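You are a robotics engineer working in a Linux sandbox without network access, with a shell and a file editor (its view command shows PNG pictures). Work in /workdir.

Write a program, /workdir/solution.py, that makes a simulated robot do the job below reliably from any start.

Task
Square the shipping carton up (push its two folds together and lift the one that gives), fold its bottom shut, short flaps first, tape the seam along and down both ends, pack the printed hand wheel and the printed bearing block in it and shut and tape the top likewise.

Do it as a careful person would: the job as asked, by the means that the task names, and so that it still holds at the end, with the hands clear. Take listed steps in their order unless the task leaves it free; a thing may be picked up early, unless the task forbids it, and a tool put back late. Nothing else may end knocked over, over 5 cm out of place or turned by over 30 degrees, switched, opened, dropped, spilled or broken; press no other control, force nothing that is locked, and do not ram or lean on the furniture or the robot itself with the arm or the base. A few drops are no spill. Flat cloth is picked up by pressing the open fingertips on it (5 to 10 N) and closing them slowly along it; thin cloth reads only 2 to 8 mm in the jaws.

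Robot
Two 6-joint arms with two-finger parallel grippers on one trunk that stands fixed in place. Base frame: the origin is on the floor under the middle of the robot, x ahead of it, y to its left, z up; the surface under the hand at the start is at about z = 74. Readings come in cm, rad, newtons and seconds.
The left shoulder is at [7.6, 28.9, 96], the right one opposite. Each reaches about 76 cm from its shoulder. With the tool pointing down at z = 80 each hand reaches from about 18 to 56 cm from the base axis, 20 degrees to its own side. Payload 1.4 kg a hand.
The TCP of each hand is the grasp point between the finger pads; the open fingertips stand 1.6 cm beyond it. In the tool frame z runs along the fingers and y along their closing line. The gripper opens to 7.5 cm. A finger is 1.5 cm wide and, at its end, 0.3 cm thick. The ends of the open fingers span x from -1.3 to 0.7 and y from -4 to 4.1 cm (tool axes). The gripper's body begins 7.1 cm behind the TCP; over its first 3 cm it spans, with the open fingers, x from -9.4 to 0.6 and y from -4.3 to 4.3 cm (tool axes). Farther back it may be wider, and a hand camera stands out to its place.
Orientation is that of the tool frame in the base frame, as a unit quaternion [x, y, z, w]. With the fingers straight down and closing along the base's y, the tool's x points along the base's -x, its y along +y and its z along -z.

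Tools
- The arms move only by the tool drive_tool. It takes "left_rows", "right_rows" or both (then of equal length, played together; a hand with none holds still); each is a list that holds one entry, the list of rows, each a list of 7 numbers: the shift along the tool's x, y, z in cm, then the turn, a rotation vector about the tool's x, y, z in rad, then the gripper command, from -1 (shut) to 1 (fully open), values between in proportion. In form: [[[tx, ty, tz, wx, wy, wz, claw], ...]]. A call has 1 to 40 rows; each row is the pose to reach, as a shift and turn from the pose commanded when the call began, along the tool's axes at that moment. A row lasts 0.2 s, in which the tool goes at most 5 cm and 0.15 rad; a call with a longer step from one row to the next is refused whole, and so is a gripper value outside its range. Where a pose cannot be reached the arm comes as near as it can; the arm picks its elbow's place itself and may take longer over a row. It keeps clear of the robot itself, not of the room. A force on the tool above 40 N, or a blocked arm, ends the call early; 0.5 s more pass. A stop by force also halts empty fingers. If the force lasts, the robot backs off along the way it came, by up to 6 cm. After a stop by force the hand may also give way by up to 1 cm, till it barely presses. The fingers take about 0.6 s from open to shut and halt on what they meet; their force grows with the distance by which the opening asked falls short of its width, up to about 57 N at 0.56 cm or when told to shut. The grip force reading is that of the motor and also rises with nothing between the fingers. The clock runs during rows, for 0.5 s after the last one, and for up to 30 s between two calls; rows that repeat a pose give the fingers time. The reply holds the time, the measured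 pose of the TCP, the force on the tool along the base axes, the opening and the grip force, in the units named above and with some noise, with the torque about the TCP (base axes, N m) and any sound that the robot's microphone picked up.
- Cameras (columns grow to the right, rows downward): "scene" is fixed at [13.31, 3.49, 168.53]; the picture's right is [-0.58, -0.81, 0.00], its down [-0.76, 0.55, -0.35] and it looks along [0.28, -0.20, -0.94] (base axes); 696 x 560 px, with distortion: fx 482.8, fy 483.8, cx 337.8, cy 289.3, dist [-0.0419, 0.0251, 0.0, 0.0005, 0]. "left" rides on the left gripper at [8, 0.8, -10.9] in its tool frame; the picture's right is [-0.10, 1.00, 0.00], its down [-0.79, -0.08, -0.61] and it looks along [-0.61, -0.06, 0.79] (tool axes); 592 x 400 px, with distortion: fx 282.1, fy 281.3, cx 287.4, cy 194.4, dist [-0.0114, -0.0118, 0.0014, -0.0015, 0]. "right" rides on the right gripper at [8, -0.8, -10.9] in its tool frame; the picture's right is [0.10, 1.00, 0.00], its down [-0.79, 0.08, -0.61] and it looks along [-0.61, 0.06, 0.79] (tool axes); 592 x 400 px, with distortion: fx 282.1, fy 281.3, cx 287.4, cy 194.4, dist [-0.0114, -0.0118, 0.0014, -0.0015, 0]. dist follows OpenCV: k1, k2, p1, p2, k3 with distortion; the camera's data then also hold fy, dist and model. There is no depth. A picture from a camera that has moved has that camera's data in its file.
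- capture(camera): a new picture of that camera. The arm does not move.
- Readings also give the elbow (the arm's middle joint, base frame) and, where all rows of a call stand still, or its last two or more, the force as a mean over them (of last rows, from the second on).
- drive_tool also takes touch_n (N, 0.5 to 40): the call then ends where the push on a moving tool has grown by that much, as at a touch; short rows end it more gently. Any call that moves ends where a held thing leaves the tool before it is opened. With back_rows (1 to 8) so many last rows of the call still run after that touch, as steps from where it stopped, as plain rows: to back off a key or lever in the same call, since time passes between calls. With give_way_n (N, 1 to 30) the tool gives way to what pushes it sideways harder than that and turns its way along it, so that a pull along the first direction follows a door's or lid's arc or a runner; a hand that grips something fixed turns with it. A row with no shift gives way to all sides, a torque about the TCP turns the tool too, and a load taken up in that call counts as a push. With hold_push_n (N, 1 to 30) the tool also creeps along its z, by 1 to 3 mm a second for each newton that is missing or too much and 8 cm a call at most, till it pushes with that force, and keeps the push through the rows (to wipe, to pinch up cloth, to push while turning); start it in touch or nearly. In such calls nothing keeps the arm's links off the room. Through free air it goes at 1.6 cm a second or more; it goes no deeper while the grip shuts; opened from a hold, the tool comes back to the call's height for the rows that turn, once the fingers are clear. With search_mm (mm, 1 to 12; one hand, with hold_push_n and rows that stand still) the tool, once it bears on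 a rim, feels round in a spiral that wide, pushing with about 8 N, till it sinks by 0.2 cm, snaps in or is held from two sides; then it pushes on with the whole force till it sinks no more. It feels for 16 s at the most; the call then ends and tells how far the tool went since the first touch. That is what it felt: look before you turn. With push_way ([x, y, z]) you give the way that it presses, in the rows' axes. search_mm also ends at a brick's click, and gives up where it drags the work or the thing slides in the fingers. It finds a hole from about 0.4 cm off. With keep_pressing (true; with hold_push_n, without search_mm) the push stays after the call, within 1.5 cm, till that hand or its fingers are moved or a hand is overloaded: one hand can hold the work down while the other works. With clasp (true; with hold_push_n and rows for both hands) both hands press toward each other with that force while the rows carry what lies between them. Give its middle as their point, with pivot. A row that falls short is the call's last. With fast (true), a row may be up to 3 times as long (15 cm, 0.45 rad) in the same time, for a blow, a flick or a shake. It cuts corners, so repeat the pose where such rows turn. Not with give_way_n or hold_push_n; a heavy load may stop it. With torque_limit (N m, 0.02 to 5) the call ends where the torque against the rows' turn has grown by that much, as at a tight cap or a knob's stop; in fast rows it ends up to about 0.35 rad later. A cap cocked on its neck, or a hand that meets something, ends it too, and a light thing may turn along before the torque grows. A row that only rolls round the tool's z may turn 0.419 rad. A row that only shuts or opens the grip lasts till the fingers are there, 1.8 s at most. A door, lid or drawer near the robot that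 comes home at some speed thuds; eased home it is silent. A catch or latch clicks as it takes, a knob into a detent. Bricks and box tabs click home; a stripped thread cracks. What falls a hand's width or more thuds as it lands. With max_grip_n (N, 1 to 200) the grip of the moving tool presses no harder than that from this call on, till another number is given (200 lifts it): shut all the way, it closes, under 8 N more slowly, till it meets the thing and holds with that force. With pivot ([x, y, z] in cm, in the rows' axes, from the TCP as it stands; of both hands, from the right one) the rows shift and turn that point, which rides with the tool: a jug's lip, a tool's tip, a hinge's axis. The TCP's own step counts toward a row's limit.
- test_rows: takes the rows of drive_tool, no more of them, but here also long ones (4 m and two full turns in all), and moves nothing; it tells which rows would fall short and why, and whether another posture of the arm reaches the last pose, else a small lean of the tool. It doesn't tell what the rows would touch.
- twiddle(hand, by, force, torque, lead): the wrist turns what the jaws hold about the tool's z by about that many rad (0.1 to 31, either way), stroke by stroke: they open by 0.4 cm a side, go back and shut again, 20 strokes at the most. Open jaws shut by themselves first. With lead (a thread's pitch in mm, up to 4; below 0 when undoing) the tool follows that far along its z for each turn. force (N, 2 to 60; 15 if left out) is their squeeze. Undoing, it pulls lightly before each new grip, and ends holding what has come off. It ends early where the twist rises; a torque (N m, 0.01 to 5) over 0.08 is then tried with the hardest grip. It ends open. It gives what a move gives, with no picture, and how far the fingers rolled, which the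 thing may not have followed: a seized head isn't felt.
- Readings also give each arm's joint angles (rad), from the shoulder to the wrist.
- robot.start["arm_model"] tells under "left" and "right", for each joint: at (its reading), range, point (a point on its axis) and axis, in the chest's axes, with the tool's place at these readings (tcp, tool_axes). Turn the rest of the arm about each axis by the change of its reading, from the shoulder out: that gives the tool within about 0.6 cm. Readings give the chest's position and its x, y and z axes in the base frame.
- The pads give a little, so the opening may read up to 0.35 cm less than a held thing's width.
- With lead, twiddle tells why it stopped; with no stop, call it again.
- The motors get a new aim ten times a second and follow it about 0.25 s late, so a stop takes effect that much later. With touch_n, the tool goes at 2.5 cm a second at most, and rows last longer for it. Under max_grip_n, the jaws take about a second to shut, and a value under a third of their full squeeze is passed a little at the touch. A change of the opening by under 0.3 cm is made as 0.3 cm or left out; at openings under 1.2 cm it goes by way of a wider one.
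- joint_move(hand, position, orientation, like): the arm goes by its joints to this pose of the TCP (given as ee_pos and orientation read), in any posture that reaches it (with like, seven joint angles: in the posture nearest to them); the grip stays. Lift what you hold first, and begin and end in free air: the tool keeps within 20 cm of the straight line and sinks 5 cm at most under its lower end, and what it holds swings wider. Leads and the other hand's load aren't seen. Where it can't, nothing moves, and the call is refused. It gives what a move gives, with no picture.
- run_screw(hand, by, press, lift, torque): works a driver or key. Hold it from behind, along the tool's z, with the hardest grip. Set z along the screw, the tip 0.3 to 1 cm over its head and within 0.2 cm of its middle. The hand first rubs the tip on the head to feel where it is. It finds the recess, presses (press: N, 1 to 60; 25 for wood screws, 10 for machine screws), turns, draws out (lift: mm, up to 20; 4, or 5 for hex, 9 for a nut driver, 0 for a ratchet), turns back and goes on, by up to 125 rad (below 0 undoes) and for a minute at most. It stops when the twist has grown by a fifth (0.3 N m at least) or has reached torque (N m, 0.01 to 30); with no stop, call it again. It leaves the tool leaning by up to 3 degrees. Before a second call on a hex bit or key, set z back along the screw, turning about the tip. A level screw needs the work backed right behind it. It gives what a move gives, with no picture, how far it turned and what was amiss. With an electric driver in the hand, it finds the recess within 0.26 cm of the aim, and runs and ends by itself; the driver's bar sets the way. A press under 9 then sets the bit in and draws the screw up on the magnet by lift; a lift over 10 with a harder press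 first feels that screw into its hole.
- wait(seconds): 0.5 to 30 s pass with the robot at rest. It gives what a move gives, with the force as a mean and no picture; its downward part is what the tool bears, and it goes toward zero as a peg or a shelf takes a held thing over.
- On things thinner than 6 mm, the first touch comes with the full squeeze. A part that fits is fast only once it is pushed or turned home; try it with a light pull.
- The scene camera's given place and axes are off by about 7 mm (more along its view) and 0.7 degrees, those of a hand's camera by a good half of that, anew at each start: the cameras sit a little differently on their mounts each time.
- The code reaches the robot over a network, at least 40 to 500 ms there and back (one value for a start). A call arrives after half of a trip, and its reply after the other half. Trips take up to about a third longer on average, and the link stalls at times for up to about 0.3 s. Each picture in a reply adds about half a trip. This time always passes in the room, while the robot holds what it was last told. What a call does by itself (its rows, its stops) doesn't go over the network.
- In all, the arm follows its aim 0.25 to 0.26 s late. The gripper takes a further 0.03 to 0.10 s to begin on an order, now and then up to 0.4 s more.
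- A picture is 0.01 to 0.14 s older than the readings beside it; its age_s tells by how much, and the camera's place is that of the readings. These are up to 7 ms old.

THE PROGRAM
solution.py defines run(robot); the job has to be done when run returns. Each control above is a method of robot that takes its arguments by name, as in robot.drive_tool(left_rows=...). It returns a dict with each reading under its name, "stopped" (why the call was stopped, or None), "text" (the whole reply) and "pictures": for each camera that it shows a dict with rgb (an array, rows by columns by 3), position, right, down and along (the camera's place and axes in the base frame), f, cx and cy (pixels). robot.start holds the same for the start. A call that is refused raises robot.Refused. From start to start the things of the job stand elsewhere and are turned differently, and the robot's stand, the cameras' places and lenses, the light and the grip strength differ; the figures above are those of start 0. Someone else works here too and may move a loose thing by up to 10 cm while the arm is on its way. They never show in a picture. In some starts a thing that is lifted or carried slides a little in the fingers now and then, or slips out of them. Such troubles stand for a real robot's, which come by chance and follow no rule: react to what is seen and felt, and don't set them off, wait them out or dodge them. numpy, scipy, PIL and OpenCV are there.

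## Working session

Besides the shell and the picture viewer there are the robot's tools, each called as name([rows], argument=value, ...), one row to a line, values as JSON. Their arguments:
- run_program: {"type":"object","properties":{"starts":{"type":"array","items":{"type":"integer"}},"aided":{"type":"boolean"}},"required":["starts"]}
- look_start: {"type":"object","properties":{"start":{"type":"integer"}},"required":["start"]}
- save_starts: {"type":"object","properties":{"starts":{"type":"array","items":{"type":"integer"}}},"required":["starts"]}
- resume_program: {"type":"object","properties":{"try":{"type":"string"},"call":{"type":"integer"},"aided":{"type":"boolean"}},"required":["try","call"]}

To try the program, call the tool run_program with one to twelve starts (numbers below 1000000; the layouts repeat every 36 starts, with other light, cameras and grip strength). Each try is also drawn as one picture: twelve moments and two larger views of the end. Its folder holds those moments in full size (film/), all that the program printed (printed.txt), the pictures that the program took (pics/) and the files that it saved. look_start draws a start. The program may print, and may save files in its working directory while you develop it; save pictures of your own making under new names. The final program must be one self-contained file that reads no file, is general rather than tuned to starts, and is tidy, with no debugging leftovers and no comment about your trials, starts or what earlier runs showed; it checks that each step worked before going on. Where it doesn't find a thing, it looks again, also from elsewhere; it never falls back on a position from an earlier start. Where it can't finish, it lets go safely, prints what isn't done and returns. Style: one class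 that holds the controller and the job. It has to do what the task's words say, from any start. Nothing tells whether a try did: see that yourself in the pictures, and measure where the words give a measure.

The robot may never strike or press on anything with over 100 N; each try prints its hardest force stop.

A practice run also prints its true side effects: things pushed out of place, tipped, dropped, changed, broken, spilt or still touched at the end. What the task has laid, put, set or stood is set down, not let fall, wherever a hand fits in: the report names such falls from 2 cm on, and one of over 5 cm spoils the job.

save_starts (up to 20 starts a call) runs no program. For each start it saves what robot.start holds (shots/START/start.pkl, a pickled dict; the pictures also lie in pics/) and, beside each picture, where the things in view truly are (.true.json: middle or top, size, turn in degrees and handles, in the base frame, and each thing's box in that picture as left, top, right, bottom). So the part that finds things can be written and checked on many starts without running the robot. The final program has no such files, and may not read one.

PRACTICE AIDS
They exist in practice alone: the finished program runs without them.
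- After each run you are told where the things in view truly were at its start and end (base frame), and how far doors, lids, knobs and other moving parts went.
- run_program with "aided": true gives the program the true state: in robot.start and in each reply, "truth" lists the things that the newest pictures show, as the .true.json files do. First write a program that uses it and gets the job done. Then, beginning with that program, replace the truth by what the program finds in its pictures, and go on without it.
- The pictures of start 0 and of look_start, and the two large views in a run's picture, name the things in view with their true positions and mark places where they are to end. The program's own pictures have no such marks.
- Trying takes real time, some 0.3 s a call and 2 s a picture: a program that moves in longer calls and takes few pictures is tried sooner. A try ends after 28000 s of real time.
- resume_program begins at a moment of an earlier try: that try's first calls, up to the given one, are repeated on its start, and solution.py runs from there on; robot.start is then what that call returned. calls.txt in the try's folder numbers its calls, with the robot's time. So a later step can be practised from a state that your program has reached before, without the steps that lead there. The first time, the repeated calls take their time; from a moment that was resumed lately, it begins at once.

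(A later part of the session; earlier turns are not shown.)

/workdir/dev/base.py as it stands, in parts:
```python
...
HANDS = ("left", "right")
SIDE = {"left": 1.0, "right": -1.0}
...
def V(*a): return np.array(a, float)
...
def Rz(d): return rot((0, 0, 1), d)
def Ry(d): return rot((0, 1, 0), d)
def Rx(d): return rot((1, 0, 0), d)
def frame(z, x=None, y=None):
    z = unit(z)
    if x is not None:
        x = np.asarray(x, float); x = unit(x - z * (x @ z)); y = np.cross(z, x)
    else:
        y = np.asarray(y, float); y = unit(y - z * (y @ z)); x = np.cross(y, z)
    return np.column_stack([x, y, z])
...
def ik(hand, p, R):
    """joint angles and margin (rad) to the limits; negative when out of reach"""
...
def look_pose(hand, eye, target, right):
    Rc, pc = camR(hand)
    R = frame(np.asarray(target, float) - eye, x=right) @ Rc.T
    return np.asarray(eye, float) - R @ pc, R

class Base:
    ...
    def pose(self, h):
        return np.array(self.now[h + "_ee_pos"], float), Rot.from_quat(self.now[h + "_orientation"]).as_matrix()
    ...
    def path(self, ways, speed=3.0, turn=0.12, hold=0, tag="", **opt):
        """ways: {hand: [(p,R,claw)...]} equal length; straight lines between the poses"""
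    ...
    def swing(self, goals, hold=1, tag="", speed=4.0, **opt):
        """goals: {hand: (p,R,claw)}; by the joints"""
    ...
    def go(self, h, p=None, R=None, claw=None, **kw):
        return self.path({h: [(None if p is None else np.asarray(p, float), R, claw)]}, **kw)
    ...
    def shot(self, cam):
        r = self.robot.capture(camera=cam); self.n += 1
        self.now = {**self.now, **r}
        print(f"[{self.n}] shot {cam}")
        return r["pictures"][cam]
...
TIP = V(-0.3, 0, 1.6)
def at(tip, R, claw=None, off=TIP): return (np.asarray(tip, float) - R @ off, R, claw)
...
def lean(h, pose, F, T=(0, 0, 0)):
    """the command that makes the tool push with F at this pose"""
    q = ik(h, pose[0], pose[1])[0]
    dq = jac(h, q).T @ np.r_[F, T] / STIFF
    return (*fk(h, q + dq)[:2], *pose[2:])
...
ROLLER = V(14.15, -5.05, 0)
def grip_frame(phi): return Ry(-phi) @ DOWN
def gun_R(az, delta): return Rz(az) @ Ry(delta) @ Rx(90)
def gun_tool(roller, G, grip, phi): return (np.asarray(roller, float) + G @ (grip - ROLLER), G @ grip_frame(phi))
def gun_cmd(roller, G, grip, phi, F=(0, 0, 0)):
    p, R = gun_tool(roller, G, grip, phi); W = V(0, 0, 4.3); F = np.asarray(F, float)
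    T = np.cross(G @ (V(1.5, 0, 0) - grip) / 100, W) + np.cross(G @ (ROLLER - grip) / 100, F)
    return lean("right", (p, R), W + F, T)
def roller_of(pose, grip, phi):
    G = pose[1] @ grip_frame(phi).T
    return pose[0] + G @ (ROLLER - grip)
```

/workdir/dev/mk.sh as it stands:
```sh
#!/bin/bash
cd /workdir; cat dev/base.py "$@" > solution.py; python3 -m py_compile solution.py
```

View /tmp/a.png

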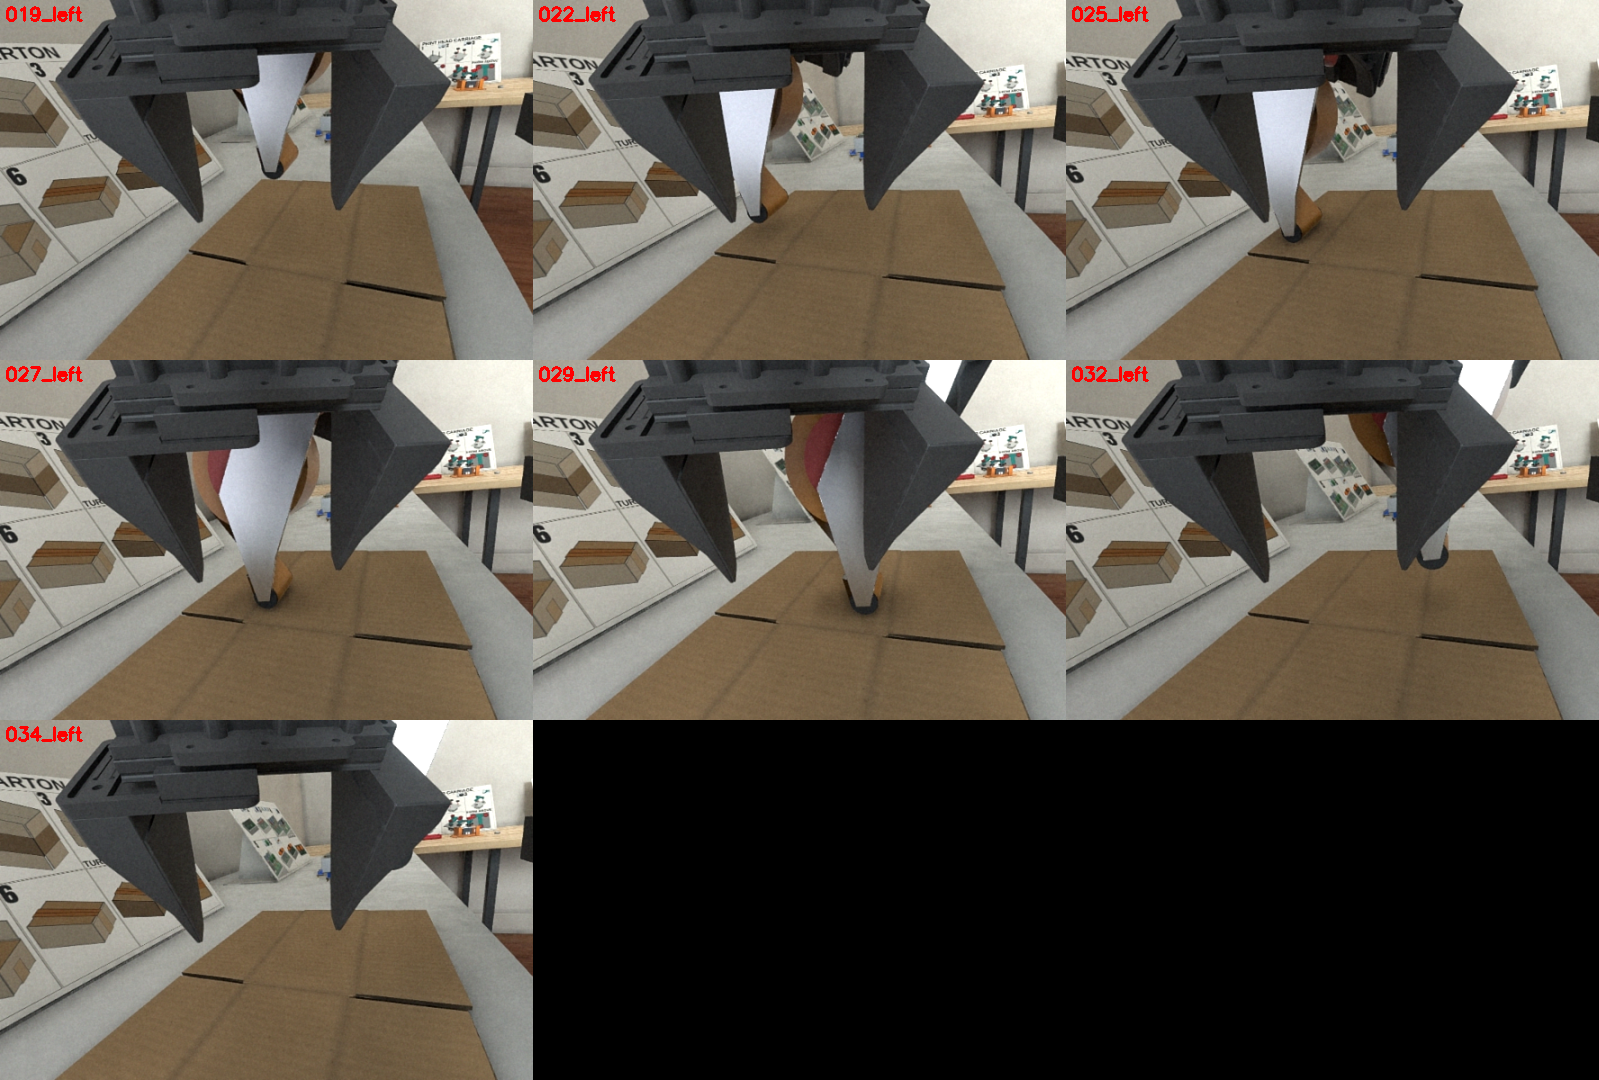

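```bash
cd /workdir; ls runs/002_start1/pics runs/004_start2/pics runs/005_start2/pics runs/011_start27/pics runs/012_start27/pics; cat runs/012_start27/printed.txt | head -60
```

```text
runs/002_start1/pics:
000_left.json
000_left.png
000_right.json
000_right.png
000_scene.json
000_scene.png

runs/004_start2/pics:
000_left.json
000_left.png
000_right.json
000_right.png
000_scene.json
000_scene.png
003_right.json
003_right.png
005_right.json
005_right.png
007_right.json
007_right.png
009_right.json
009_right.png
012_right.json
012_right.png
014_right.json
014_right.png
016_right.json
016_right.png
018_scene.json
018_scene.png

runs/005_start2/pics:
000_left.json
000_left.png
000_right.json
000_right.png
000_scene.json
000_scene.png
002_right.json
002_right.png
004_right.json
004_right.png
007_right.json
007_right.png
009_right.json
009_right.png
011_right.json
011_right.png
014_right.json
014_right.png
016_right.json
016_right.png
019_right.json
019_right.png
021_scene.json
021_scene.png

runs/011_start27/pics:
000_left.json
000_left.png
000_right.json
000_right.png
000_scene.json
000_scene.png
003_right.json
003_right.png
006_right.json
006_right.png
008_right.json
008_right.png
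011_right.json
011_right.png
013_right.json
013_right.png
014_scene.json
014_scene.png
016_left.json
016_left.png

runs/012_start27/pics:
018_left.json
018_left.png
021_left.json
021_left.png
024_left.json
024_left.png
026_left.json
026_left.png
028_left.json
028_left.png
031_left.json
031_left.png
033_left.json
033_left.png
(array([ 0.69,  0.6 ,  1.69,  0.26,  1.33, -0.24]), np.float64(1.2793231053790701))
[1]  t=21.6 
    l p=[41.79 -3.5  83.78] e=[ 0.02  0.07 -0.2 ] er=[ 0.1 -0.2 -0.2] F=[ 1.7 -2.4 -0.9] w=7.5 g=0.1
      truth: lW=2 bW=178 l_b=0 f_b=0 b_b=0 l_t=0 f_t=0 b_t=0 red tape gun@[42.6, -16.9, 98.1] y-6.0 t87
[2]  t=24.4 
    r p=[ 44.71 -14.16 100.32] e=[0.03 0.13 0.99] er=[ 0.9 -5.4  1.8] F=[-2.2  0.6  3.9] w=2.18 g=57.4
      truth: lW=2 bW=178 l_b=0 f_b=-0 b_b=-0 l_t=0 f_t=0 b_t=0 red tape gun@[55.4, -13.6, 89.6] y10.0 t94
   roller [ 54.82 -12.98  82.63]
[3] shot left
[4]  t=26.5 
    r p=[ 44.85 -14.04  98.12] e=[0.23 0.5  2.93] er=[  3.6 -15.1   5.5] F=[-1.3  0.  10.6] w=2.18 g=57.5
      truth: lW=2 bW=178 l_b=0 f_b=-0 b_b=-0 l_t=0 f_t=0 b_t=0 red tape gun@[56.7, -13.2, 88.9] y11.0 t94
   roller [ 56.39 -12.68  81.34]
[5] shot left
[6]  t=28.8 
    r p=[ 40.01 -14.11  97.5 ] e=[0.71 0.38 2.35] er=[  2.2 -18.    5.9] F=[ 1.5 -0.2  7.8] w=2.21 g=58.1
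      truth: lW=2 bW=178 l_b=0 f_b=-0 b_b=-0 l_t=0 f_t=0 b_t=0 red tape gun@[52.2, -13.0, 88.7] y10.0 t94
   roller [ 51.76 -12.99  80.85]
[7] shot left
[8]  t=31.1 
    r p=[ 33.75 -14.33  96.49] e=[0.45 0.16 1.33] er=[  1.1 -11.1   3.4] F=[1.9 0.  2.9] w=2.66 g=34.7
      truth: lW=2 bW=178 l_b=0 f_b=-0 b_b=-0 l_t=0 f_t=0 b_t=0 red tape gun@[46.4, -13.5, 88.2] y9.0 t95
   roller [ 43.47 -14.    78.55]
[9] shot left
[10]  t=34.1 
    r p=[ 30.83 -14.31 101.17] e=[ 0.15 -0.02 -0.07] er=[-0.8 -1.1  0. ] F=[ 2.  -0.8 -0.5] w=2.27 g=10.3
      truth: lW=2 bW=178 l_b=0 f_b=-0 b_b=-0 l_t=0 f_t=0 b_t=0 red tape gun@[41.3, -13.9, 89.7] y9.0 t94
   roller [ 39.56 -13.94  82.73]
[11] shot left
[12]  t=36.1 STOP stopped in row 5 (right hand): the held thing left the tool; the commanded pose is now the measured one
    r p=[ 29.01 -14.45 104.06] e=[ 0.36 -0.16 -2.18] er=[-2.2  4.  -1.8] F=[-0.7  0.7 -2.7] w=2.18 g=57.2
      truth: lW=2 bW=178 l_b=0 f_b=-0 b_b=-0 l_t=0 f_t=0 b_t=0 red tape gun@[37.7, -14.6, 91.2] y6.0 t93
   roller [ 36.07 -14.8   84.91]
[13] shot left
```

```bash
cd /workdir; cat > dev/e3c.py <<'EOF'
def run(robot):
    b = Base(robot)
    phi = 30; grip = V(-6,-1.85,-0.5)
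    b.aim["right"] = gun_tool(V(48,-16,86), gun_R(0,50), grip, phi)
    e = look_pose("left", V(34,22,88), V(44,-2.5,74), V(1,0.5,0)); print(ik("left",*e))
    b.swing({"left": e}, hold=2)
    def g(x,z,d,F=(0,0,0),y=-2.5,**kw):
        b.path({"right":[gun_cmd(V(x,y,z),gun_R(0,d),grip,phi,F)]},**{"hold":2,"speed":1,**kw}); print("   roller",roller_of(b.pose("right"),grip,phi))
    g(45,79,60)
    g(45,76.4,60,(0,0,-14)); b.shot("left")
    g(41,76.4,60,(-1,0,-14)); b.shot("left")
    g(34,76.4,60,(-1,0,-14)); b.shot("left")
    g(34,80,60); b.shot("left")
    g(46,80,35); 
    g(46,76.4,35,(0,0,-8)); b.shot("left")
    g(42,76.4,35,(-1,0,-8)); b.shot("left")
    g(42,80,35); b.shot("left")
    g(46,80,85); 
    g(46,76.4,85,(0,0,-10)); b.shot("left")
    g(41,76.4,85,(-1,0,-10)); b.shot("left")
    g(41,82,85); b.shot("left")
EOF
dev/mk.sh dev/e3c.py
```

```text
(no output)
```

resume_program(try="runs/011_start27", call=14, aided=true)

```text
start 27: the program ran to its end; ended at 48 s after 24 calls; force stops 0; side effects: tape gun is still touched; picture: runs/014_start27/film.png
truly, at the start (base frame, cm): shipping carton middle [43.2, -5.5, 74.2], turned -90.0 degrees; printed hand wheel middle [33.0, 9.2, 75.5], turned 38.0 degrees; shipping carton inside top [39.0, -5.5, 81.8], turned -90.0 degrees; printed bearing block middle [57.3, 16.7, 75.7], turned 49.0 degrees; shipping carton back bottom flap middle [34.6, -20.5, 75.1], turned to 0.0 degrees (shut 90.0, open 0.0); shipping carton front bottom flap middle [34.6, -5.5, 74.2], turned to 0.0 degrees (shut 90.0, open 0.0); shipping carton left bottom flap middle [35.0, -2.5, 74.8], turned to 0.0 degrees (shut 90.0, open 0.0); shipping carton back wall middle [43.2, -20.5, 75.1],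 turned to 178.0 degrees (shut 90.0, open 0.0); shipping carton left wall middle [43.2, -2.5, 74.8], turned to 2.0 degrees (shut 90.0, open 0.0); shipping carton back top flap middle [51.8, -20.5, 75.1], turned to 0.0 degrees (shut 90.0, open 0.0); shipping carton front top flap middle [51.8, -5.5, 74.2], turned to 0.0 degrees (shut 90.0, open 0.0); shipping carton left top flap middle [51.4, -2.5, 74.8], turned to 0.0 degrees (shut 90.0, open 0.0); red tape gun middle [46.6, -44.1, 76.9], turned 10.0 degrees
truly, at the end (base frame, cm): shipping carton middle [43.2, -5.5, 74.2], turned -90.0 degrees; printed hand wheel middle [33.0, 9.2, 75.5], turned 38.0 degrees; shipping carton inside top [39.0, -5.5, 81.8], turned -90.0 degrees; printed bearing block middle [57.3, 16.7, 75.7], turned 49.0 degrees; red tape gun middle [47.6, -3.3, 90.9], turned 25.0 degrees; shipping carton left bottom flap middle [35.0, -2.5, 74.8], turned to 0.0 degrees (shut 90.0, open 0.0); shipping carton left wall middle [43.2, -2.5, 74.8], turned to 2.0 degrees (shut 90.0, open 0.0); shipping carton front bottom flap middle [34.6, -5.5, 74.2], turned to 0.0 degrees (shut 90.0, open 0.0); shipping carton left top flap middle [51.4, -2.5, 74.8], turned to 0.2 degrees (shut 90.0, open 0.0); shipping carton front top flap middle [51.8, -5.5, 74.2], turned to 0.1 degrees (shut 90.0, open 0.0); shipping carton back wall middle [43.2, -20.5, 75.1], turned to 178.0 degrees (shut 90.0, open 0.0); shipping carton back top flap middle [51.8, -20.5, 75.1], turned to 0.0 degrees (shut 90.0, open 0.0); shipping carton back bottom flap middle [34.6, -20.5, 75.1], turned to 0.0 degrees (shut 90.0, open 0.0); carton leaflet middle [76.6, -15.0, 87.3], turned -90.0 degrees
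truly, parts that move: shipping carton back bottom flap turns from 90 (shut) to 0 (open) degrees: 0 at the start, 0 to 0 on the way, 0 at the end; shipping carton front bottom flap turns from 90 (shut) to 0 (open) degrees: 0 at the start, 0 to 0 on the way, 0 at the end; shipping carton left bottom flap turns from 90 (shut) to 0 (open) degrees: 0 at the start, 0 to 0 on the way, 0 at the end; shipping carton back wall turns from 90 (shut) to 0 (open) degrees: 178 at the start, 178 to 178 on the way, 178 at the end; shipping carton left wall turns from 90 (shut) to 0 (open) degrees: 2 at the start, 2 to 2 on the way, 2 at the end; shipping carton back top flap turns from 90 (shut) to 0 (open) degrees: 0 at the start, 0 to 0 on the way, 0 at the end; shipping carton front top flap turns from 90 (shut) to 0 (open) degrees: 0 at the start, 0 to 0.1 on the way, 0.1 at the end; shipping carton left top flap turns from 90 (shut) to 0 (open) degrees: 0 at the start, 0 to 0.2 on the way, 0.2 at the end
 0.3  0.3 11.3] w=2.21 g=58.2 right hand out of reach, approached as far as the arm can: row 4 (row 4: joint 6 at its end (1 is at the shoulder); short by 1.0 cm and 0.017 rad)
      truth: C@[43.2, -5.5, 74.2] y-90.0 t0 lW=2 bW=178 l_b=0 f_b=0 b_b=0 l_t=0 f_t=0 b_t=0 red tape gun@[34.5, -3.9, 88.5] y-5.0 t87
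   roller [41.45 -4.21 76.08]
[15] shot left
[16]  t=40.4 
    r p=[27.92 -2.44 92.48] e=[ 0.36 -0.75 -3.8 ] er=[-5.  11.4 -2.2] F=[0.  1.7 0.5] w=2.21 g=58.1
      truth: C@[43.2, -5.5, 74.2] y-90.0 t0 lW=2 bW=178 l_b=0 f_b=0 b_b=0 l_t=0 f_t=0 b_t=0 red tape gun@[34.1, -3.9, 89.1] y-4.0 t87
   roller [41.05 -3.82 76.92]
[17] shot left
!! out of reach right  -0.007
[18]  t=42.7 
    r p=[35.09 -2.21 94.32] e=[-12.3   -0.51  -7.43] er=[ -0.5 -30.3  -0.2] F=[-1.8 -0.4 11.6] w=2.21 g=58.4 right hand out of reach, approached as far as the arm can: row 8 (row 8: joint 6 at its end (1 is at the shoulder); short by 0.9 cm and 0.052 rad)
      truth: C@[43.2, -5.5, 74.2] y-90.0 t0 lW=2 bW=178 l_b=0 f_b=0 b_b=0 l_t=0 f_t=0 b_t=0 red tape gun@[40.7, -2.9, 90.4] y3.0 t91
   roller [44.89 -1.8  76.42]
[19]  t=45.5 
    r p=[44.9  -2.6  95.68] e=[-2.79 -0.17  0.54] er=[ 9.3 -8.8  4.9] F=[ 3.   0.8 23.3] w=2.18 g=58.1 right hand out of reach, approached as far as the arm can: row 11 (row 11: joint 6 at its end (1 is at the shoulder); short by 1.0 cm and 0.052 rad)
      truth: C@[43.2, -5.5, 74.2] y-90.0 t0 lW=2 bW=178 l_b=0 f_b=0 b_b=0 l_t=0 f_t=0 b_t=0 red tape gun@[48.8, -2.9, 91.2] y18.0 t94
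   roller [46.74 -1.23 75.4 ]
[20] shot left
!! out of reach right  -0.044
[21]  t=46.4 
    r p=[44.6  -2.56 95.89] e=[ 2.35 -0.1   0.81] er=[ 8.6 -9.7  4.7] F=[ 0.3  1.5 22.4] w=2.18 g=57.9 right hand out of reach, approached as far as the arm can: row 1 (row 1: joint 6 at its end (1 is at the shoulder); short by 0.6 cm and 0.052 rad)
      truth: C@[43.2, -5.5, 74.2] y-90.0 t0 lW=2 bW=178 l_b=0 f_b=0 b_b=0 l_t=0 f_t=0 b_t=0 red tape gun@[48.5, -3.1, 91.2] y19.0 t94
   roller [45.89 -1.4  75.56]
[22] shot left
!! out of reach right  -0.046
[23]  t=47.5 
    r p=[44.28 -2.57 96.17] e=[ 1.9  -0.88 -7.56] er=[0.7 0.1 0.8] F=[ 1.7  1.  21.2] w=2.18 g=57.8 right hand out of reach, approached as far as the arm can: row 2 (row 2: joint 6 at its end (1 is at the shoulder); short by 1.0 cm and 0.017 rad)
      truth: C@[43.2, -5.5, 74.2] y-90.0 t0 lW=2 bW=178 l_b=0 f_b=0 b_b=0 l_t=0 f_t=0 b_t=0 red tape gun@[47.6, -3.3, 90.9] y25.0 t93
   roller [43.71 -1.76 75.79]
[24] shot left
```

```bash
cd /workdir; python3 dev/last.py 10 3 0.9 1.2; grep -v truth runs/014_start27/printed.txt | head -40 | cut -c1-220
```

```text
/workdir/runs/014_start27 ['024_left.png', '026_left.png', '028_left.png', '031_left.png', '034_left.png', '037_left.png', '039_left.png', '043_left.png', '045_left.png', '047_left.png']
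(array([ 0.46,  0.43,  1.99,  0.4 ,  1.28, -0.56]), np.float64(1.0602678884509582))
[1]  t=22.0 
    l p=[38.48 11.19 81.21] e=[ 0.04  0.14 -0.17] er=[0.4 0.2 0.1] F=[ 1.8 -1.2 -1.1] w=7.5 g=0.1
[2]  t=26.0 
    r p=[37.56 -1.93 98.45] e=[-0.28 -0.27 -1.18] er=[-2.1  4.  -1.4] F=[-2.4 -0.6 -4. ] w=2.18 g=58.1
   roller [45.04 -2.3  79.47]
!! out of reach right  -0.021
[3]  t=28.4 
    r p=[37.27 -2.09 95.79] e=[0.66 1.01 4.08] er=[  6.1 -11.2   4.9] F=[-1.1  0.8 12.8] w=2.18 g=57.8 right hand out of reach, approached as far as the arm can: row 9 (row 9: joint 6 at its end (1 is at the shoulder); s
   roller [44.23 -2.48 76.61]
[4] shot left
!! out of reach right  -0.077
[5]  t=29.5 
    r p=[36.84 -2.24 95.68] e=[4.74 0.96 4.21] er=[  6.1 -14.1   4.7] F=[ 0.7  1.6 12.4] w=2.18 g=57.9 right hand out of reach, approached as far as the arm can: row 2 (row 2: joint 6 at its end (1 is at the shoulder); s
   roller [44.05 -2.67 76.59]
[6] shot left
!! out of reach right  -0.176
[7]  t=30.6 
    r p=[36.16 -2.37 95.71] e=[11.18  1.08  4.59] er=[  6.7 -13.4   4. ] F=[1.3 0.3 9.9] w=2.18 g=58.3 right hand out of reach, approached as far as the arm can: row 2 (row 2: joint 6 at its end (1 is at the shoulder); s
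   roller [43.19 -3.03 76.56]
[8] shot left
!! out of reach right  -0.111
[9]  t=31.8 
    r p=[35.35 -2.53 95.82] e=[ 8.44 -0.95 -5.04] er=[-4.5  5.9  0.2] F=[ 2.7 -0.3  8.3] w=2.18 g=58.2 right hand out of reach, approached as far as the arm can: row 2 (row 2: joint 6 at its end (1 is at the shoulder); s
   roller [42.22 -3.27 76.62]
[10] shot left
[11]  t=34.0 
    r p=[30.63 -2.49 93.21] e=[-0.92 -0.78 -2.93] er=[-6.3 12.  -3.8] F=[ 0.5  0.7 -0.1] w=2.18 g=57.9
   roller [43.59 -4.67 77.6 ]
[12]  t=36.6 
    r p=[30.08 -2.38 90.97] e=[-0.58  0.08  2.74] er=[ 0.4 -7.2 -0.5] F=[-2.5 -0.7 11.7] w=2.21 g=58.2
   roller [44.06 -3.83 76.17]
[13] shot left
[14]  t=38.1 
    r p=[27.68 -2.47 91.04] e=[1.39 0.03 3.09] er=[ 0.  -7.5 -1.7] F=[ 0.3  0.3 11.3] w=2.21 g=58.2 right hand out of reach, approached as far as the arm can: row 4 (row 4: joint 6 at its end (1 is at the shoulder); shor
   roller [41.45 -4.21 76.08]
[15] shot left
[16]  t=40.4 
    r p=[27.92 -2.44 92.48] e=[ 0.36 -0.75 -3.8 ] er=[-5.  11.4 -2.2] F=[0.  1.7 0.5] w=2.21 g=58.1
   roller [41.05 -3.82 76.92]
```

View /tmp/a.png

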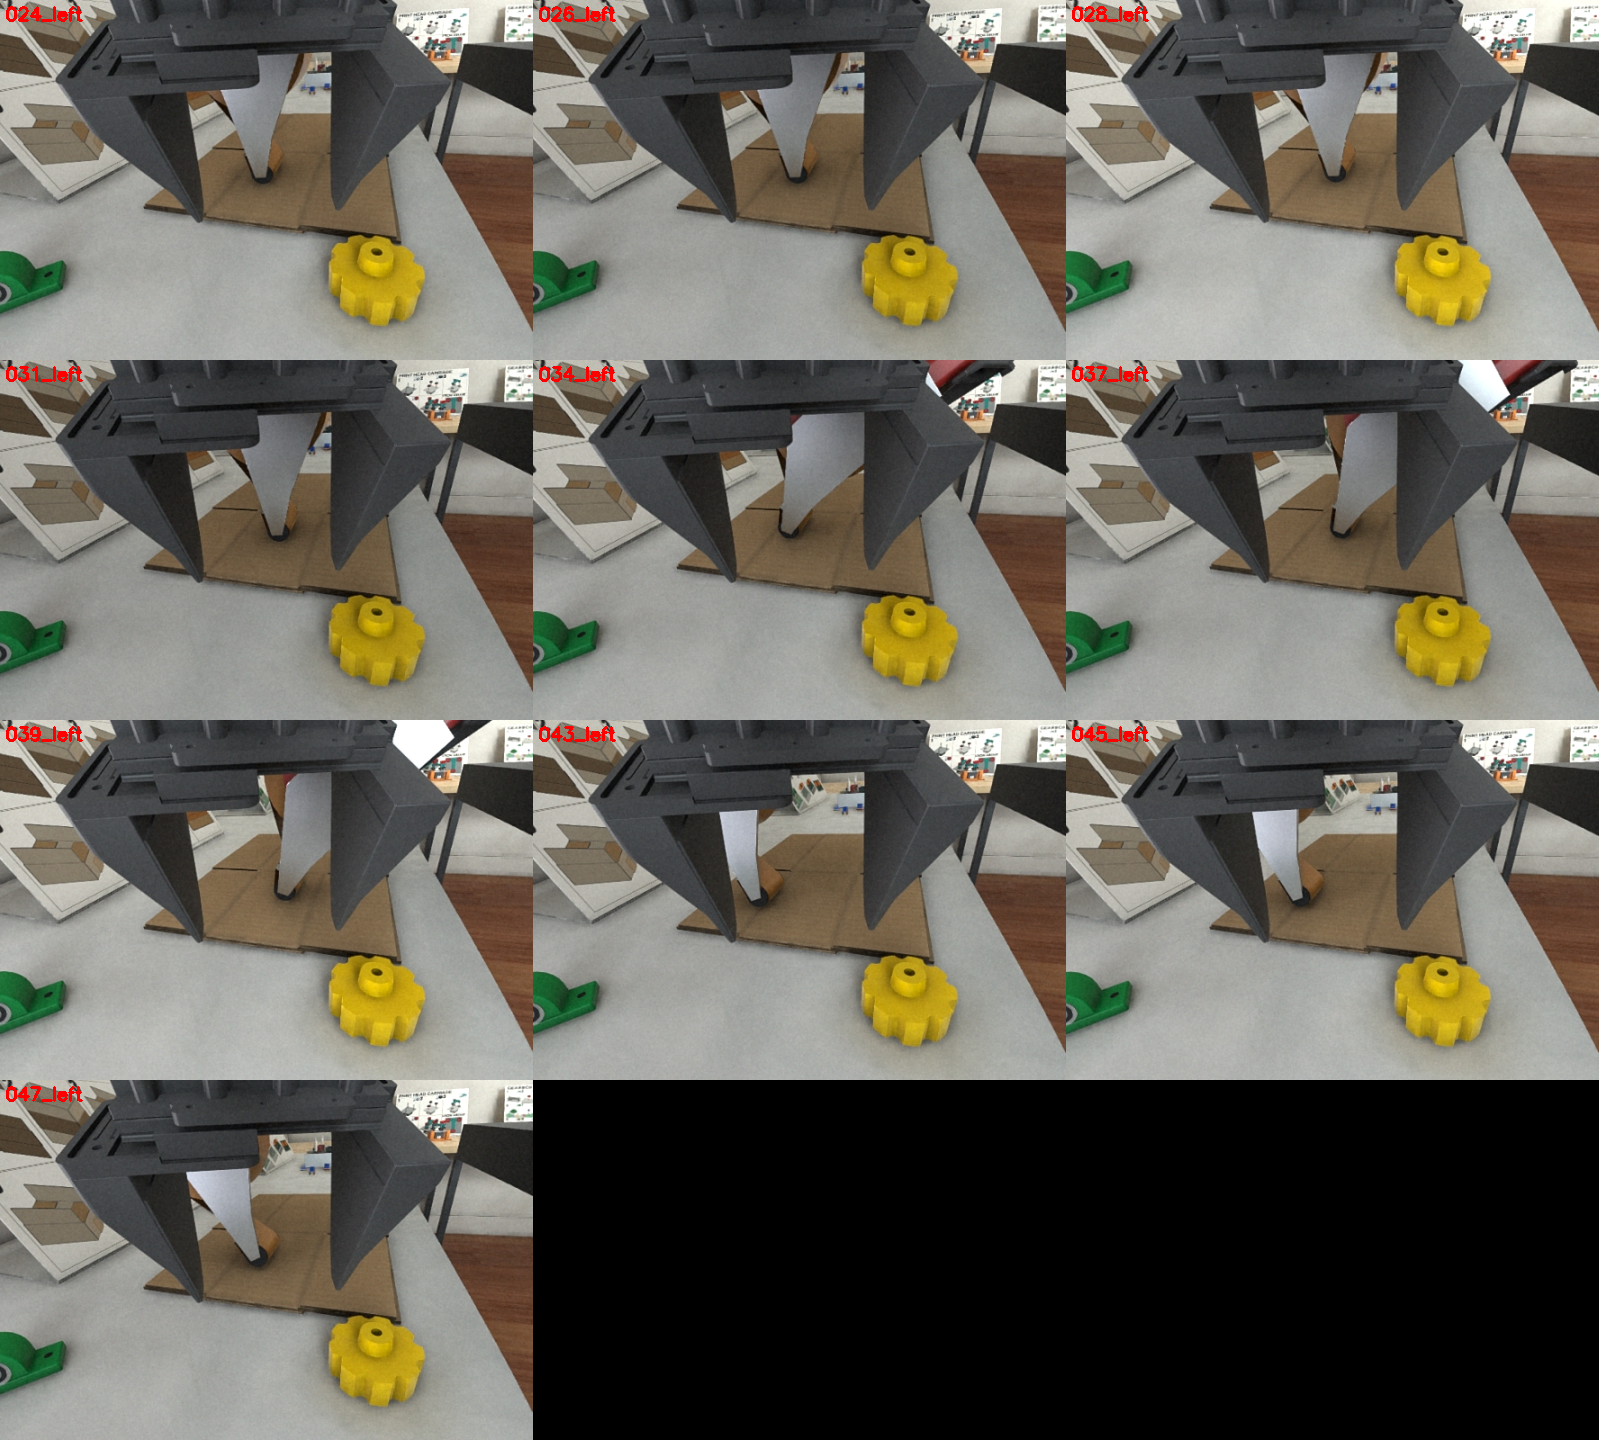

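```bash
cd /workdir; cat > dev/s1.py <<'EOF'
import sys; sys.path.insert(0,'dev')
from base import *
import itertools
def poses(c, az, top, d0=85, d1=35):
    u = Rz(az)@V(1,0,0)   # nose direction (start wall is at +u)
    out=[]
    for s,z,d in [(12,-6.5,d0),(12,1.2,d0),(0,1.2,(d0+d1)/2),(-12,1.2,d1),(-12,-6.5,d1),(-12,-6.5,d1+25)]:
        out.append((V(*c,top+z)+u*s, gun_R(az,d)))
    return out
for top in (91.7,84.3):
  res=[]
  for phi in (-15,0,15,30,45,60):
    for az in range(-180,180,15):
        for xc in range(34,56,4):
            for yc in range(-36,9,4):
                grip=V(-6,-1.85,-.5)
                ms=[]
                for r,G in poses((xc,yc),az,top):
                    ms.append(ik("right",*gun_tool(r,G,grip,phi))[1])
                    if ms[-1]<0: break
                res.append((min(ms),phi,az,xc,yc))
  res.sort(reverse=True)
  seen=set()
  print(top)
  for r in res:
    if r[0]>0.05 and (r[1],r[2]) not in seen:
        seen.add((r[1],r[2])); print("  m=%.2f phi=%d az=%d x=%d y=%d"%r, "n ok", sum(1 for q in res if q[1:3]==r[1:3] and q[0]>0.15))
EOF
time python3 dev/s1.py
```

```text
91.7
84.3
real	0m6.971s
user	0m6.674s
sys	0m0.145s
```

```bash
cd /workdir; cat > dev/s1.py <<'EOF'
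import sys; sys.path.insert(0,'dev')
from base import *
import itertools
def poses(c, az, top, d0=85, d1=38):
    u = Rz(az)@V(1,0,0)   # nose direction (start wall is at +u)
    out=[]
    for s,z,d in [(12,-6,d0),(12,1.2,d0),(0,1.2,(d0+d1)/2),(-12,1.2,d1),(-12,-6,d1)]:
        out.append((V(*c,top+z)+u*s, gun_R(az,d)))
    return out
for flip in (0,1):
 for top in (91.7,84.3):
  res=[]
  for phi in (-15,0,15,30,45,60,75):
    for az in range(-180,180,15):
        for xc in range(34,60,4):
            for yc in range(-44,13,4):
                grip=V(-6,-1.85,-.5)
                ms=[]
                for r,G in poses((xc,yc),az,top):
                    p=r+G@(grip-ROLLER); R=G@(Rx(180) if flip else np.eye(3))@grip_frame(phi)
                    ms.append(ik("right",p,R)[1])
                    if ms[-1]<-.3: break
                res.append((min(ms),phi,az,xc,yc,ms))
  res.sort(reverse=True)
  seen=set()
  print(flip,top)
  for r in res:
    if (r[1],r[2]) not in seen and len(seen)<12:
        seen.add((r[1],r[2])); print("  m=%.2f phi=%d az=%d x=%d y=%d"%r[:5], np.array(r[5]))
EOF
time python3 dev/s1.py
```

```text
0 91.7
  m=0.01 phi=15 az=-30 x=42 y=-32 [0.23 0.01 0.22 0.18 0.07]
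  m=-0.03 phi=15 az=15 x=34 y=-4 [ 0.23  0.1   0.25  0.25 -0.03]
  m=-0.03 phi=15 az=-45 x=50 y=-40 [ 0.01 -0.03 -0.02  0.01 -0.01]
  m=-0.06 phi=15 az=-15 x=46 y=-20 [ 0.24  0.03  0.18  0.11 -0.06]
  m=-0.07 phi=15 az=0 x=42 y=-8 [ 0.11  0.11  0.05  0.03 -0.07]
  m=-0.09 phi=30 az=-30 x=50 y=-24 [ 0.07 -0.09 -0.02 -0.09 -0.09]
  m=-0.10 phi=30 az=-15 x=46 y=-16 [ 0.18 -0.1   0.09 -0.05 -0.05]
  m=-0.11 phi=30 az=15 x=34 y=0 [ 0.25 -0.11  0.17 -0.   -0.  ]
  m=-0.11 phi=30 az=0 x=38 y=-8 [ 0.24  0.13  0.13 -0.11 -0.11]
  m=-0.12 phi=30 az=-45 x=50 y=-36 [ 0.08 -0.12 -0.   -0.08 -0.08]
  m=-0.12 phi=15 az=-60 x=42 y=-44 [-0.07 -0.07 -0.12 -0.11 -0.11]
  m=-0.15 phi=30 az=-60 x=50 y=-44 [-0.06 -0.06 -0.12 -0.15 -0.15]
0 84.3
  m=0.03 phi=15 az=15 x=34 y=-8 [0.23 0.08 0.2  0.03 0.1 ]
  m=-0.01 phi=45 az=-30 x=34 y=-24 [ 0.29  0.29  0.04 -0.01 -0.01]
  m=-0.01 phi=30 az=-45 x=34 y=-32 [ 0.36  0.36  0.21 -0.01 -0.01]
  m=-0.03 phi=45 az=-45 x=34 y=-32 [ 0.32  0.32  0.1  -0.03  0.09]
  m=-0.03 phi=15 az=0 x=38 y=-16 [ 0.23  0.1   0.2  -0.03  0.09]
  m=-0.04 phi=15 az=-15 x=42 y=-24 [ 0.23  0.17  0.2   0.13 -0.04]
  m=-0.06 phi=30 az=-30 x=42 y=-36 [ 0.26 -0.06  0.44 -0.04  0.05]
  m=-0.07 phi=30 az=-15 x=42 y=-24 [ 0.41  0.12  0.47  0.21 -0.07]
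  m=-0.07 phi=15 az=-45 x=38 y=-40 [ 0.23  0.23  0.21  0.02 -0.07]
  m=-0.08 phi=60 az=-60 x=34 y=-40 [ 0.25  0.25 -0.08 -0.06 -0.04]
  m=-0.08 phi=30 az=15 x=34 y=8 [ 0.01  0.01 -0.05 -0.08 -0.08]
  m=-0.10 phi=45 az=-60 x=34 y=-44 [ 0.38  0.3   0.28 -0.1  -0.04]
1 91.7
  m=-0.01 phi=15 az=45 x=42 y=-20 [ 0.23  0.12  0.24  0.21 -0.01]
  m=-0.04 phi=15 az=15 x=46 y=-40 [ 0.24 -0.03  0.26  0.17 -0.04]
  m=-0.04 phi=15 az=75 x=38 y=0 [ 0.11 -0.    0.06  0.05 -0.04]
  m=-0.05 phi=15 az=30 x=50 y=-32 [ 0.07  0.03  0.03  0.03 -0.05]
  m=-0.07 phi=15 az=60 x=46 y=-12 [-0.05 -0.05 -0.07 -0.03 -0.06]
  m=-0.08 phi=30 az=75 x=38 y=-4 [ 0.2   0.03  0.1  -0.08 -0.08]
  m=-0.10 phi=30 az=30 x=50 y=-36 [ 0.1  -0.1   0.01 -0.08 -0.08]
  m=-0.11 phi=30 az=45 x=46 y=-24 [ 0.2   0.1   0.09 -0.11 -0.11]
  m=-0.11 phi=30 az=15 x=46 y=-44 [ 0.22 -0.11  0.13 -0.02 -0.02]
  m=-0.12 phi=30 az=90 x=34 y=4 [ 0.07  0.   -0.02 -0.12 -0.12]
  m=-0.12 phi=30 az=60 x=42 y=-12 [ 0.28 -0.12  0.19 -0.03 -0.03]
  m=-0.14 phi=15 az=90 x=34 y=8 [-0.14 -0.14 -0.13 -0.04 -0.04]
1 84.3
  m=0.07 phi=15 az=15 x=42 y=-36 [0.23 0.07 0.2  0.1  0.09]
  m=0.04 phi=30 az=30 x=34 y=-36 [0.37 0.37 0.23 0.04 0.04]
  m=-0.00 phi=15 az=45 x=42 y=-16 [ 0.23 -0.    0.2   0.13  0.04]
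  m=-0.02 phi=30 az=15 x=42 y=-36 [ 0.36  0.07  0.45  0.05 -0.02]
  m=-0.03 phi=45 az=60 x=34 y=-20 [ 0.34  0.34  0.15 -0.03  0.04]
  m=-0.04 phi=45 az=30 x=34 y=-36 [ 0.33  0.33  0.12 -0.04  0.11]
  m=-0.05 phi=30 az=45 x=34 y=-28 [ 0.41  0.41  0.32 -0.05  0.16]
  m=-0.06 phi=15 az=30 x=42 y=-28 [ 0.23  0.23  0.21  0.13 -0.06]
  m=-0.08 phi=30 az=90 x=38 y=8 [-0.02 -0.02 -0.08 -0.08 -0.08]
  m=-0.10 phi=45 az=45 x=34 y=-28 [ 0.36  0.36  0.18 -0.1   0.21]
  m=-0.10 phi=30 az=60 x=50 y=-12 [ 0.06  0.03 -0.01 -0.05 -0.1 ]
  m=-0.11 phi=15 az=90 x=34 y=12 [-0.11 -0.11 -0.09  0.   -0.08]
real	0m19.886s
user	0m19.932s
sys	0m0.047s
```

```bash
cd /workdir; cat > dev/s2.py <<'EOF'
import sys; sys.path.insert(0,'dev')
from base import *
# clasp flip feasibility
def tool(h, th, al, sgn):
    s=SIDE[h]
    z=V(np.cos(np.radians(al)), -s*np.sin(np.radians(al)),0)
    return Ry(th)@frame(z,y=V(0,0,sgn*s))
for sgn in (1,-1):
  for al in (30,45,60,70):
    for yc in (0,-8):
      for xc in (36,42,48):
        s=""
        for z in (83,87,91):
            ok=[]
            for th in range(-30,150,5):
                m=min(ik(h,*at(V(xc,yc+SIDE[h]*10.9,z),tool(h,th,al,sgn))[:2])[1] for h in HANDS)
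                if m>0.04: ok.append(th)
            s+=f" z{z}:{ok[0] if ok else None}..{ok[-1] if ok else None}"
        print(sgn,al,yc,xc,s)
print(tool("left",90,45,1))
EOF
python3 dev/s2.py
```

```text
1 30 0 36  z83:30..125 z87:20..120 z91:20..115
1 30 0 42  z83:25..115 z87:20..115 z91:15..110
1 30 0 48  z83:20..105 z87:15..105 z91:10..100
1 30 -8 36  z83:40..125 z87:40..120 z91:30..110
1 30 -8 42  z83:30..115 z87:20..110 z91:15..105
1 30 -8 48  z83:20..105 z87:15..100 z91:10..95
1 45 0 36  z83:35..135 z87:30..130 z91:25..125
1 45 0 42  z83:30..125 z87:20..120 z91:15..115
1 45 0 48  z83:20..110 z87:15..110 z91:10..105
1 45 -8 36  z83:40..125 z87:35..120 z91:30..115
1 45 -8 42  z83:25..115 z87:20..110 z91:15..105
1 45 -8 48  z83:20..110 z87:15..105 z91:10..100
1 60 0 36  z83:35..140 z87:30..135 z91:20..130
1 60 0 42  z83:30..130 z87:20..125 z91:15..120
1 60 0 48  z83:20..120 z87:15..115 z91:10..110
1 60 -8 36  z83:35..125 z87:30..120 z91:20..115
1 60 -8 42  z83:30..115 z87:20..110 z91:15..105
1 60 -8 48  z83:20..110 z87:15..105 z91:10..100
1 70 0 36  z83:35..145 z87:30..140 z91:20..135
1 70 0 42  z83:30..135 z87:20..130 z91:15..125
1 70 0 48  z83:20..125 z87:15..120 z91:5..115
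1 70 -8 36  z83:90..125 z87:90..115 z91:90..110
1 70 -8 42  z83:30..115 z87:25..110 z91:15..100
1 70 -8 48  z83:20..105 z87:15..100 z91:5..95
-1 30 0 36  z83:35..135 z87:25..125 z91:25..120
-1 30 0 42  z83:25..120 z87:20..120 z91:15..115
-1 30 0 48  z83:20..110 z87:15..110 z91:10..105
-1 30 -8 36  z83:30..130 z87:30..125 z91:25..115
-1 30 -8 42  z83:25..120 z87:20..115 z91:15..110
-1 30 -8 48  z83:20..110 z87:15..105 z91:10..100
-1 45 0 36  z83:35..140 z87:25..135 z91:20..130
-1 45 0 42  z83:25..130 z87:20..125 z91:15..120
-1 45 0 48  z83:15..120 z87:10..115 z91:5..110
-1 45 -8 36  z83:35..135 z87:25..125 z91:15..120
-1 45 -8 42  z83:25..120 z87:20..115 z91:10..110
-1 45 -8 48  z83:15..110 z87:10..105 z91:5..100
-1 60 0 36  z83:30..145 z87:25..145 z91:15..140
-1 60 0 42  z83:20..135 z87:15..135 z91:10..130
-1 60 0 48  z83:10..125 z87:5..120 z91:0..120
-1 60 -8 36  z83:35..60 z87:25..60 z91:20..60
-1 60 -8 42  z83:25..75 z87:15..75 z91:10..75
-1 60 -8 48  z83:10..110 z87:5..110 z91:0..105
-1 70 0 36  z83:25..145 z87:20..145 z91:15..145
-1 70 0 42  z83:15..145 z87:10..140 z91:5..135
-1 70 0 48  z83:5..130 z87:0..130 z91:-5..125
-1 70 -8 36  z83:35..50 z87:30..50 z91:15..50
-1 70 -8 42  z83:20..60 z87:15..60 z91:5..60
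-1 70 -8 48  z83:5..70 z87:0..70 z91:0..70
[[ 0.    1.    0.  ]
 [ 0.71  0.   -0.71]
 [-0.71  0.   -0.71]]
```

```bash
cd /workdir; cat >> dev/base.py <<'EOF'
def clasp_R(h, th, al=50, sgn=-1):
    s = SIDE[h]
    return Ry(th) @ frame(V(np.cos(np.radians(al)), -s * np.sin(np.radians(al)), 0), y=V(0, 0, sgn * s))
def clasp(c, yaw, th, gap, F=0, claw=0.4, al=50):
    out = {}
    for h in HANDS:
        n = Rz(yaw) @ V(0, SIDE[h], 0)
        pose = at(c + n * (10.85 + gap), Rz(yaw) @ clasp_R(h, th, al), claw, off=V(0.3, 0, 1.6))
        out[h] = lean(h, pose, -n * F + V(0, 0, 0.5 * (F > 0)), np.cross(pose[1] @ TIP / 100, -n * F))
    return out
def seq(l): return {h: [d[h] for d in l] for h in l[0]}
def box_centre(b):
    return np.mean([b.truth["shipping carton " + n]["centre"] for n in ("left wall", "right wall")], 0)
EOF
cat > dev/e4.py <<'EOF'
def run(robot):
    b = Base(robot)
    c = V(43.3,-8.65,82.2); yaw=-5
    b.go("left", b.aim["left"][0]+V(0,3,8))
    b.go("right", b.aim["right"][0]+V(0,-4,0))
    b.swing(clasp(c+V(0,0,5),yaw,35,7))
    b.path(seq([clasp(c,yaw,27,4)]),hold=1); b.shot("scene"); b.shot("left"); b.shot("right")
    b.path(seq([clasp(c,yaw,27,0),clasp(c,yaw,27,0,6)]),speed=.7,hold=2); b.shot("scene")
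    c1=V(41,-6,91)
    b.path(seq([clasp(V(43,-8,86),yaw,32,0,6),clasp(c1,0,60,0,6)]),speed=1.5,turn=.08,hold=1); b.shot("scene")
    b.path(seq([clasp(c1,0,90,0,6),clasp(V(41,-6,88),0,117,0,6)]),speed=1.5,turn=.08,hold=1); b.shot("scene")
    b.path(seq([clasp(V(41,-6,86.2),0,117,0,6)]),speed=.7,hold=1)
    b.path(seq([clasp(V(41,-6,86.4),0,117,0,0),clasp(V(41,-6,86.4),0,117,4,0)]),speed=.7,hold=1); b.shot("scene")
EOF
dev/mk.sh dev/e4.py
```

```text
(no output)
```

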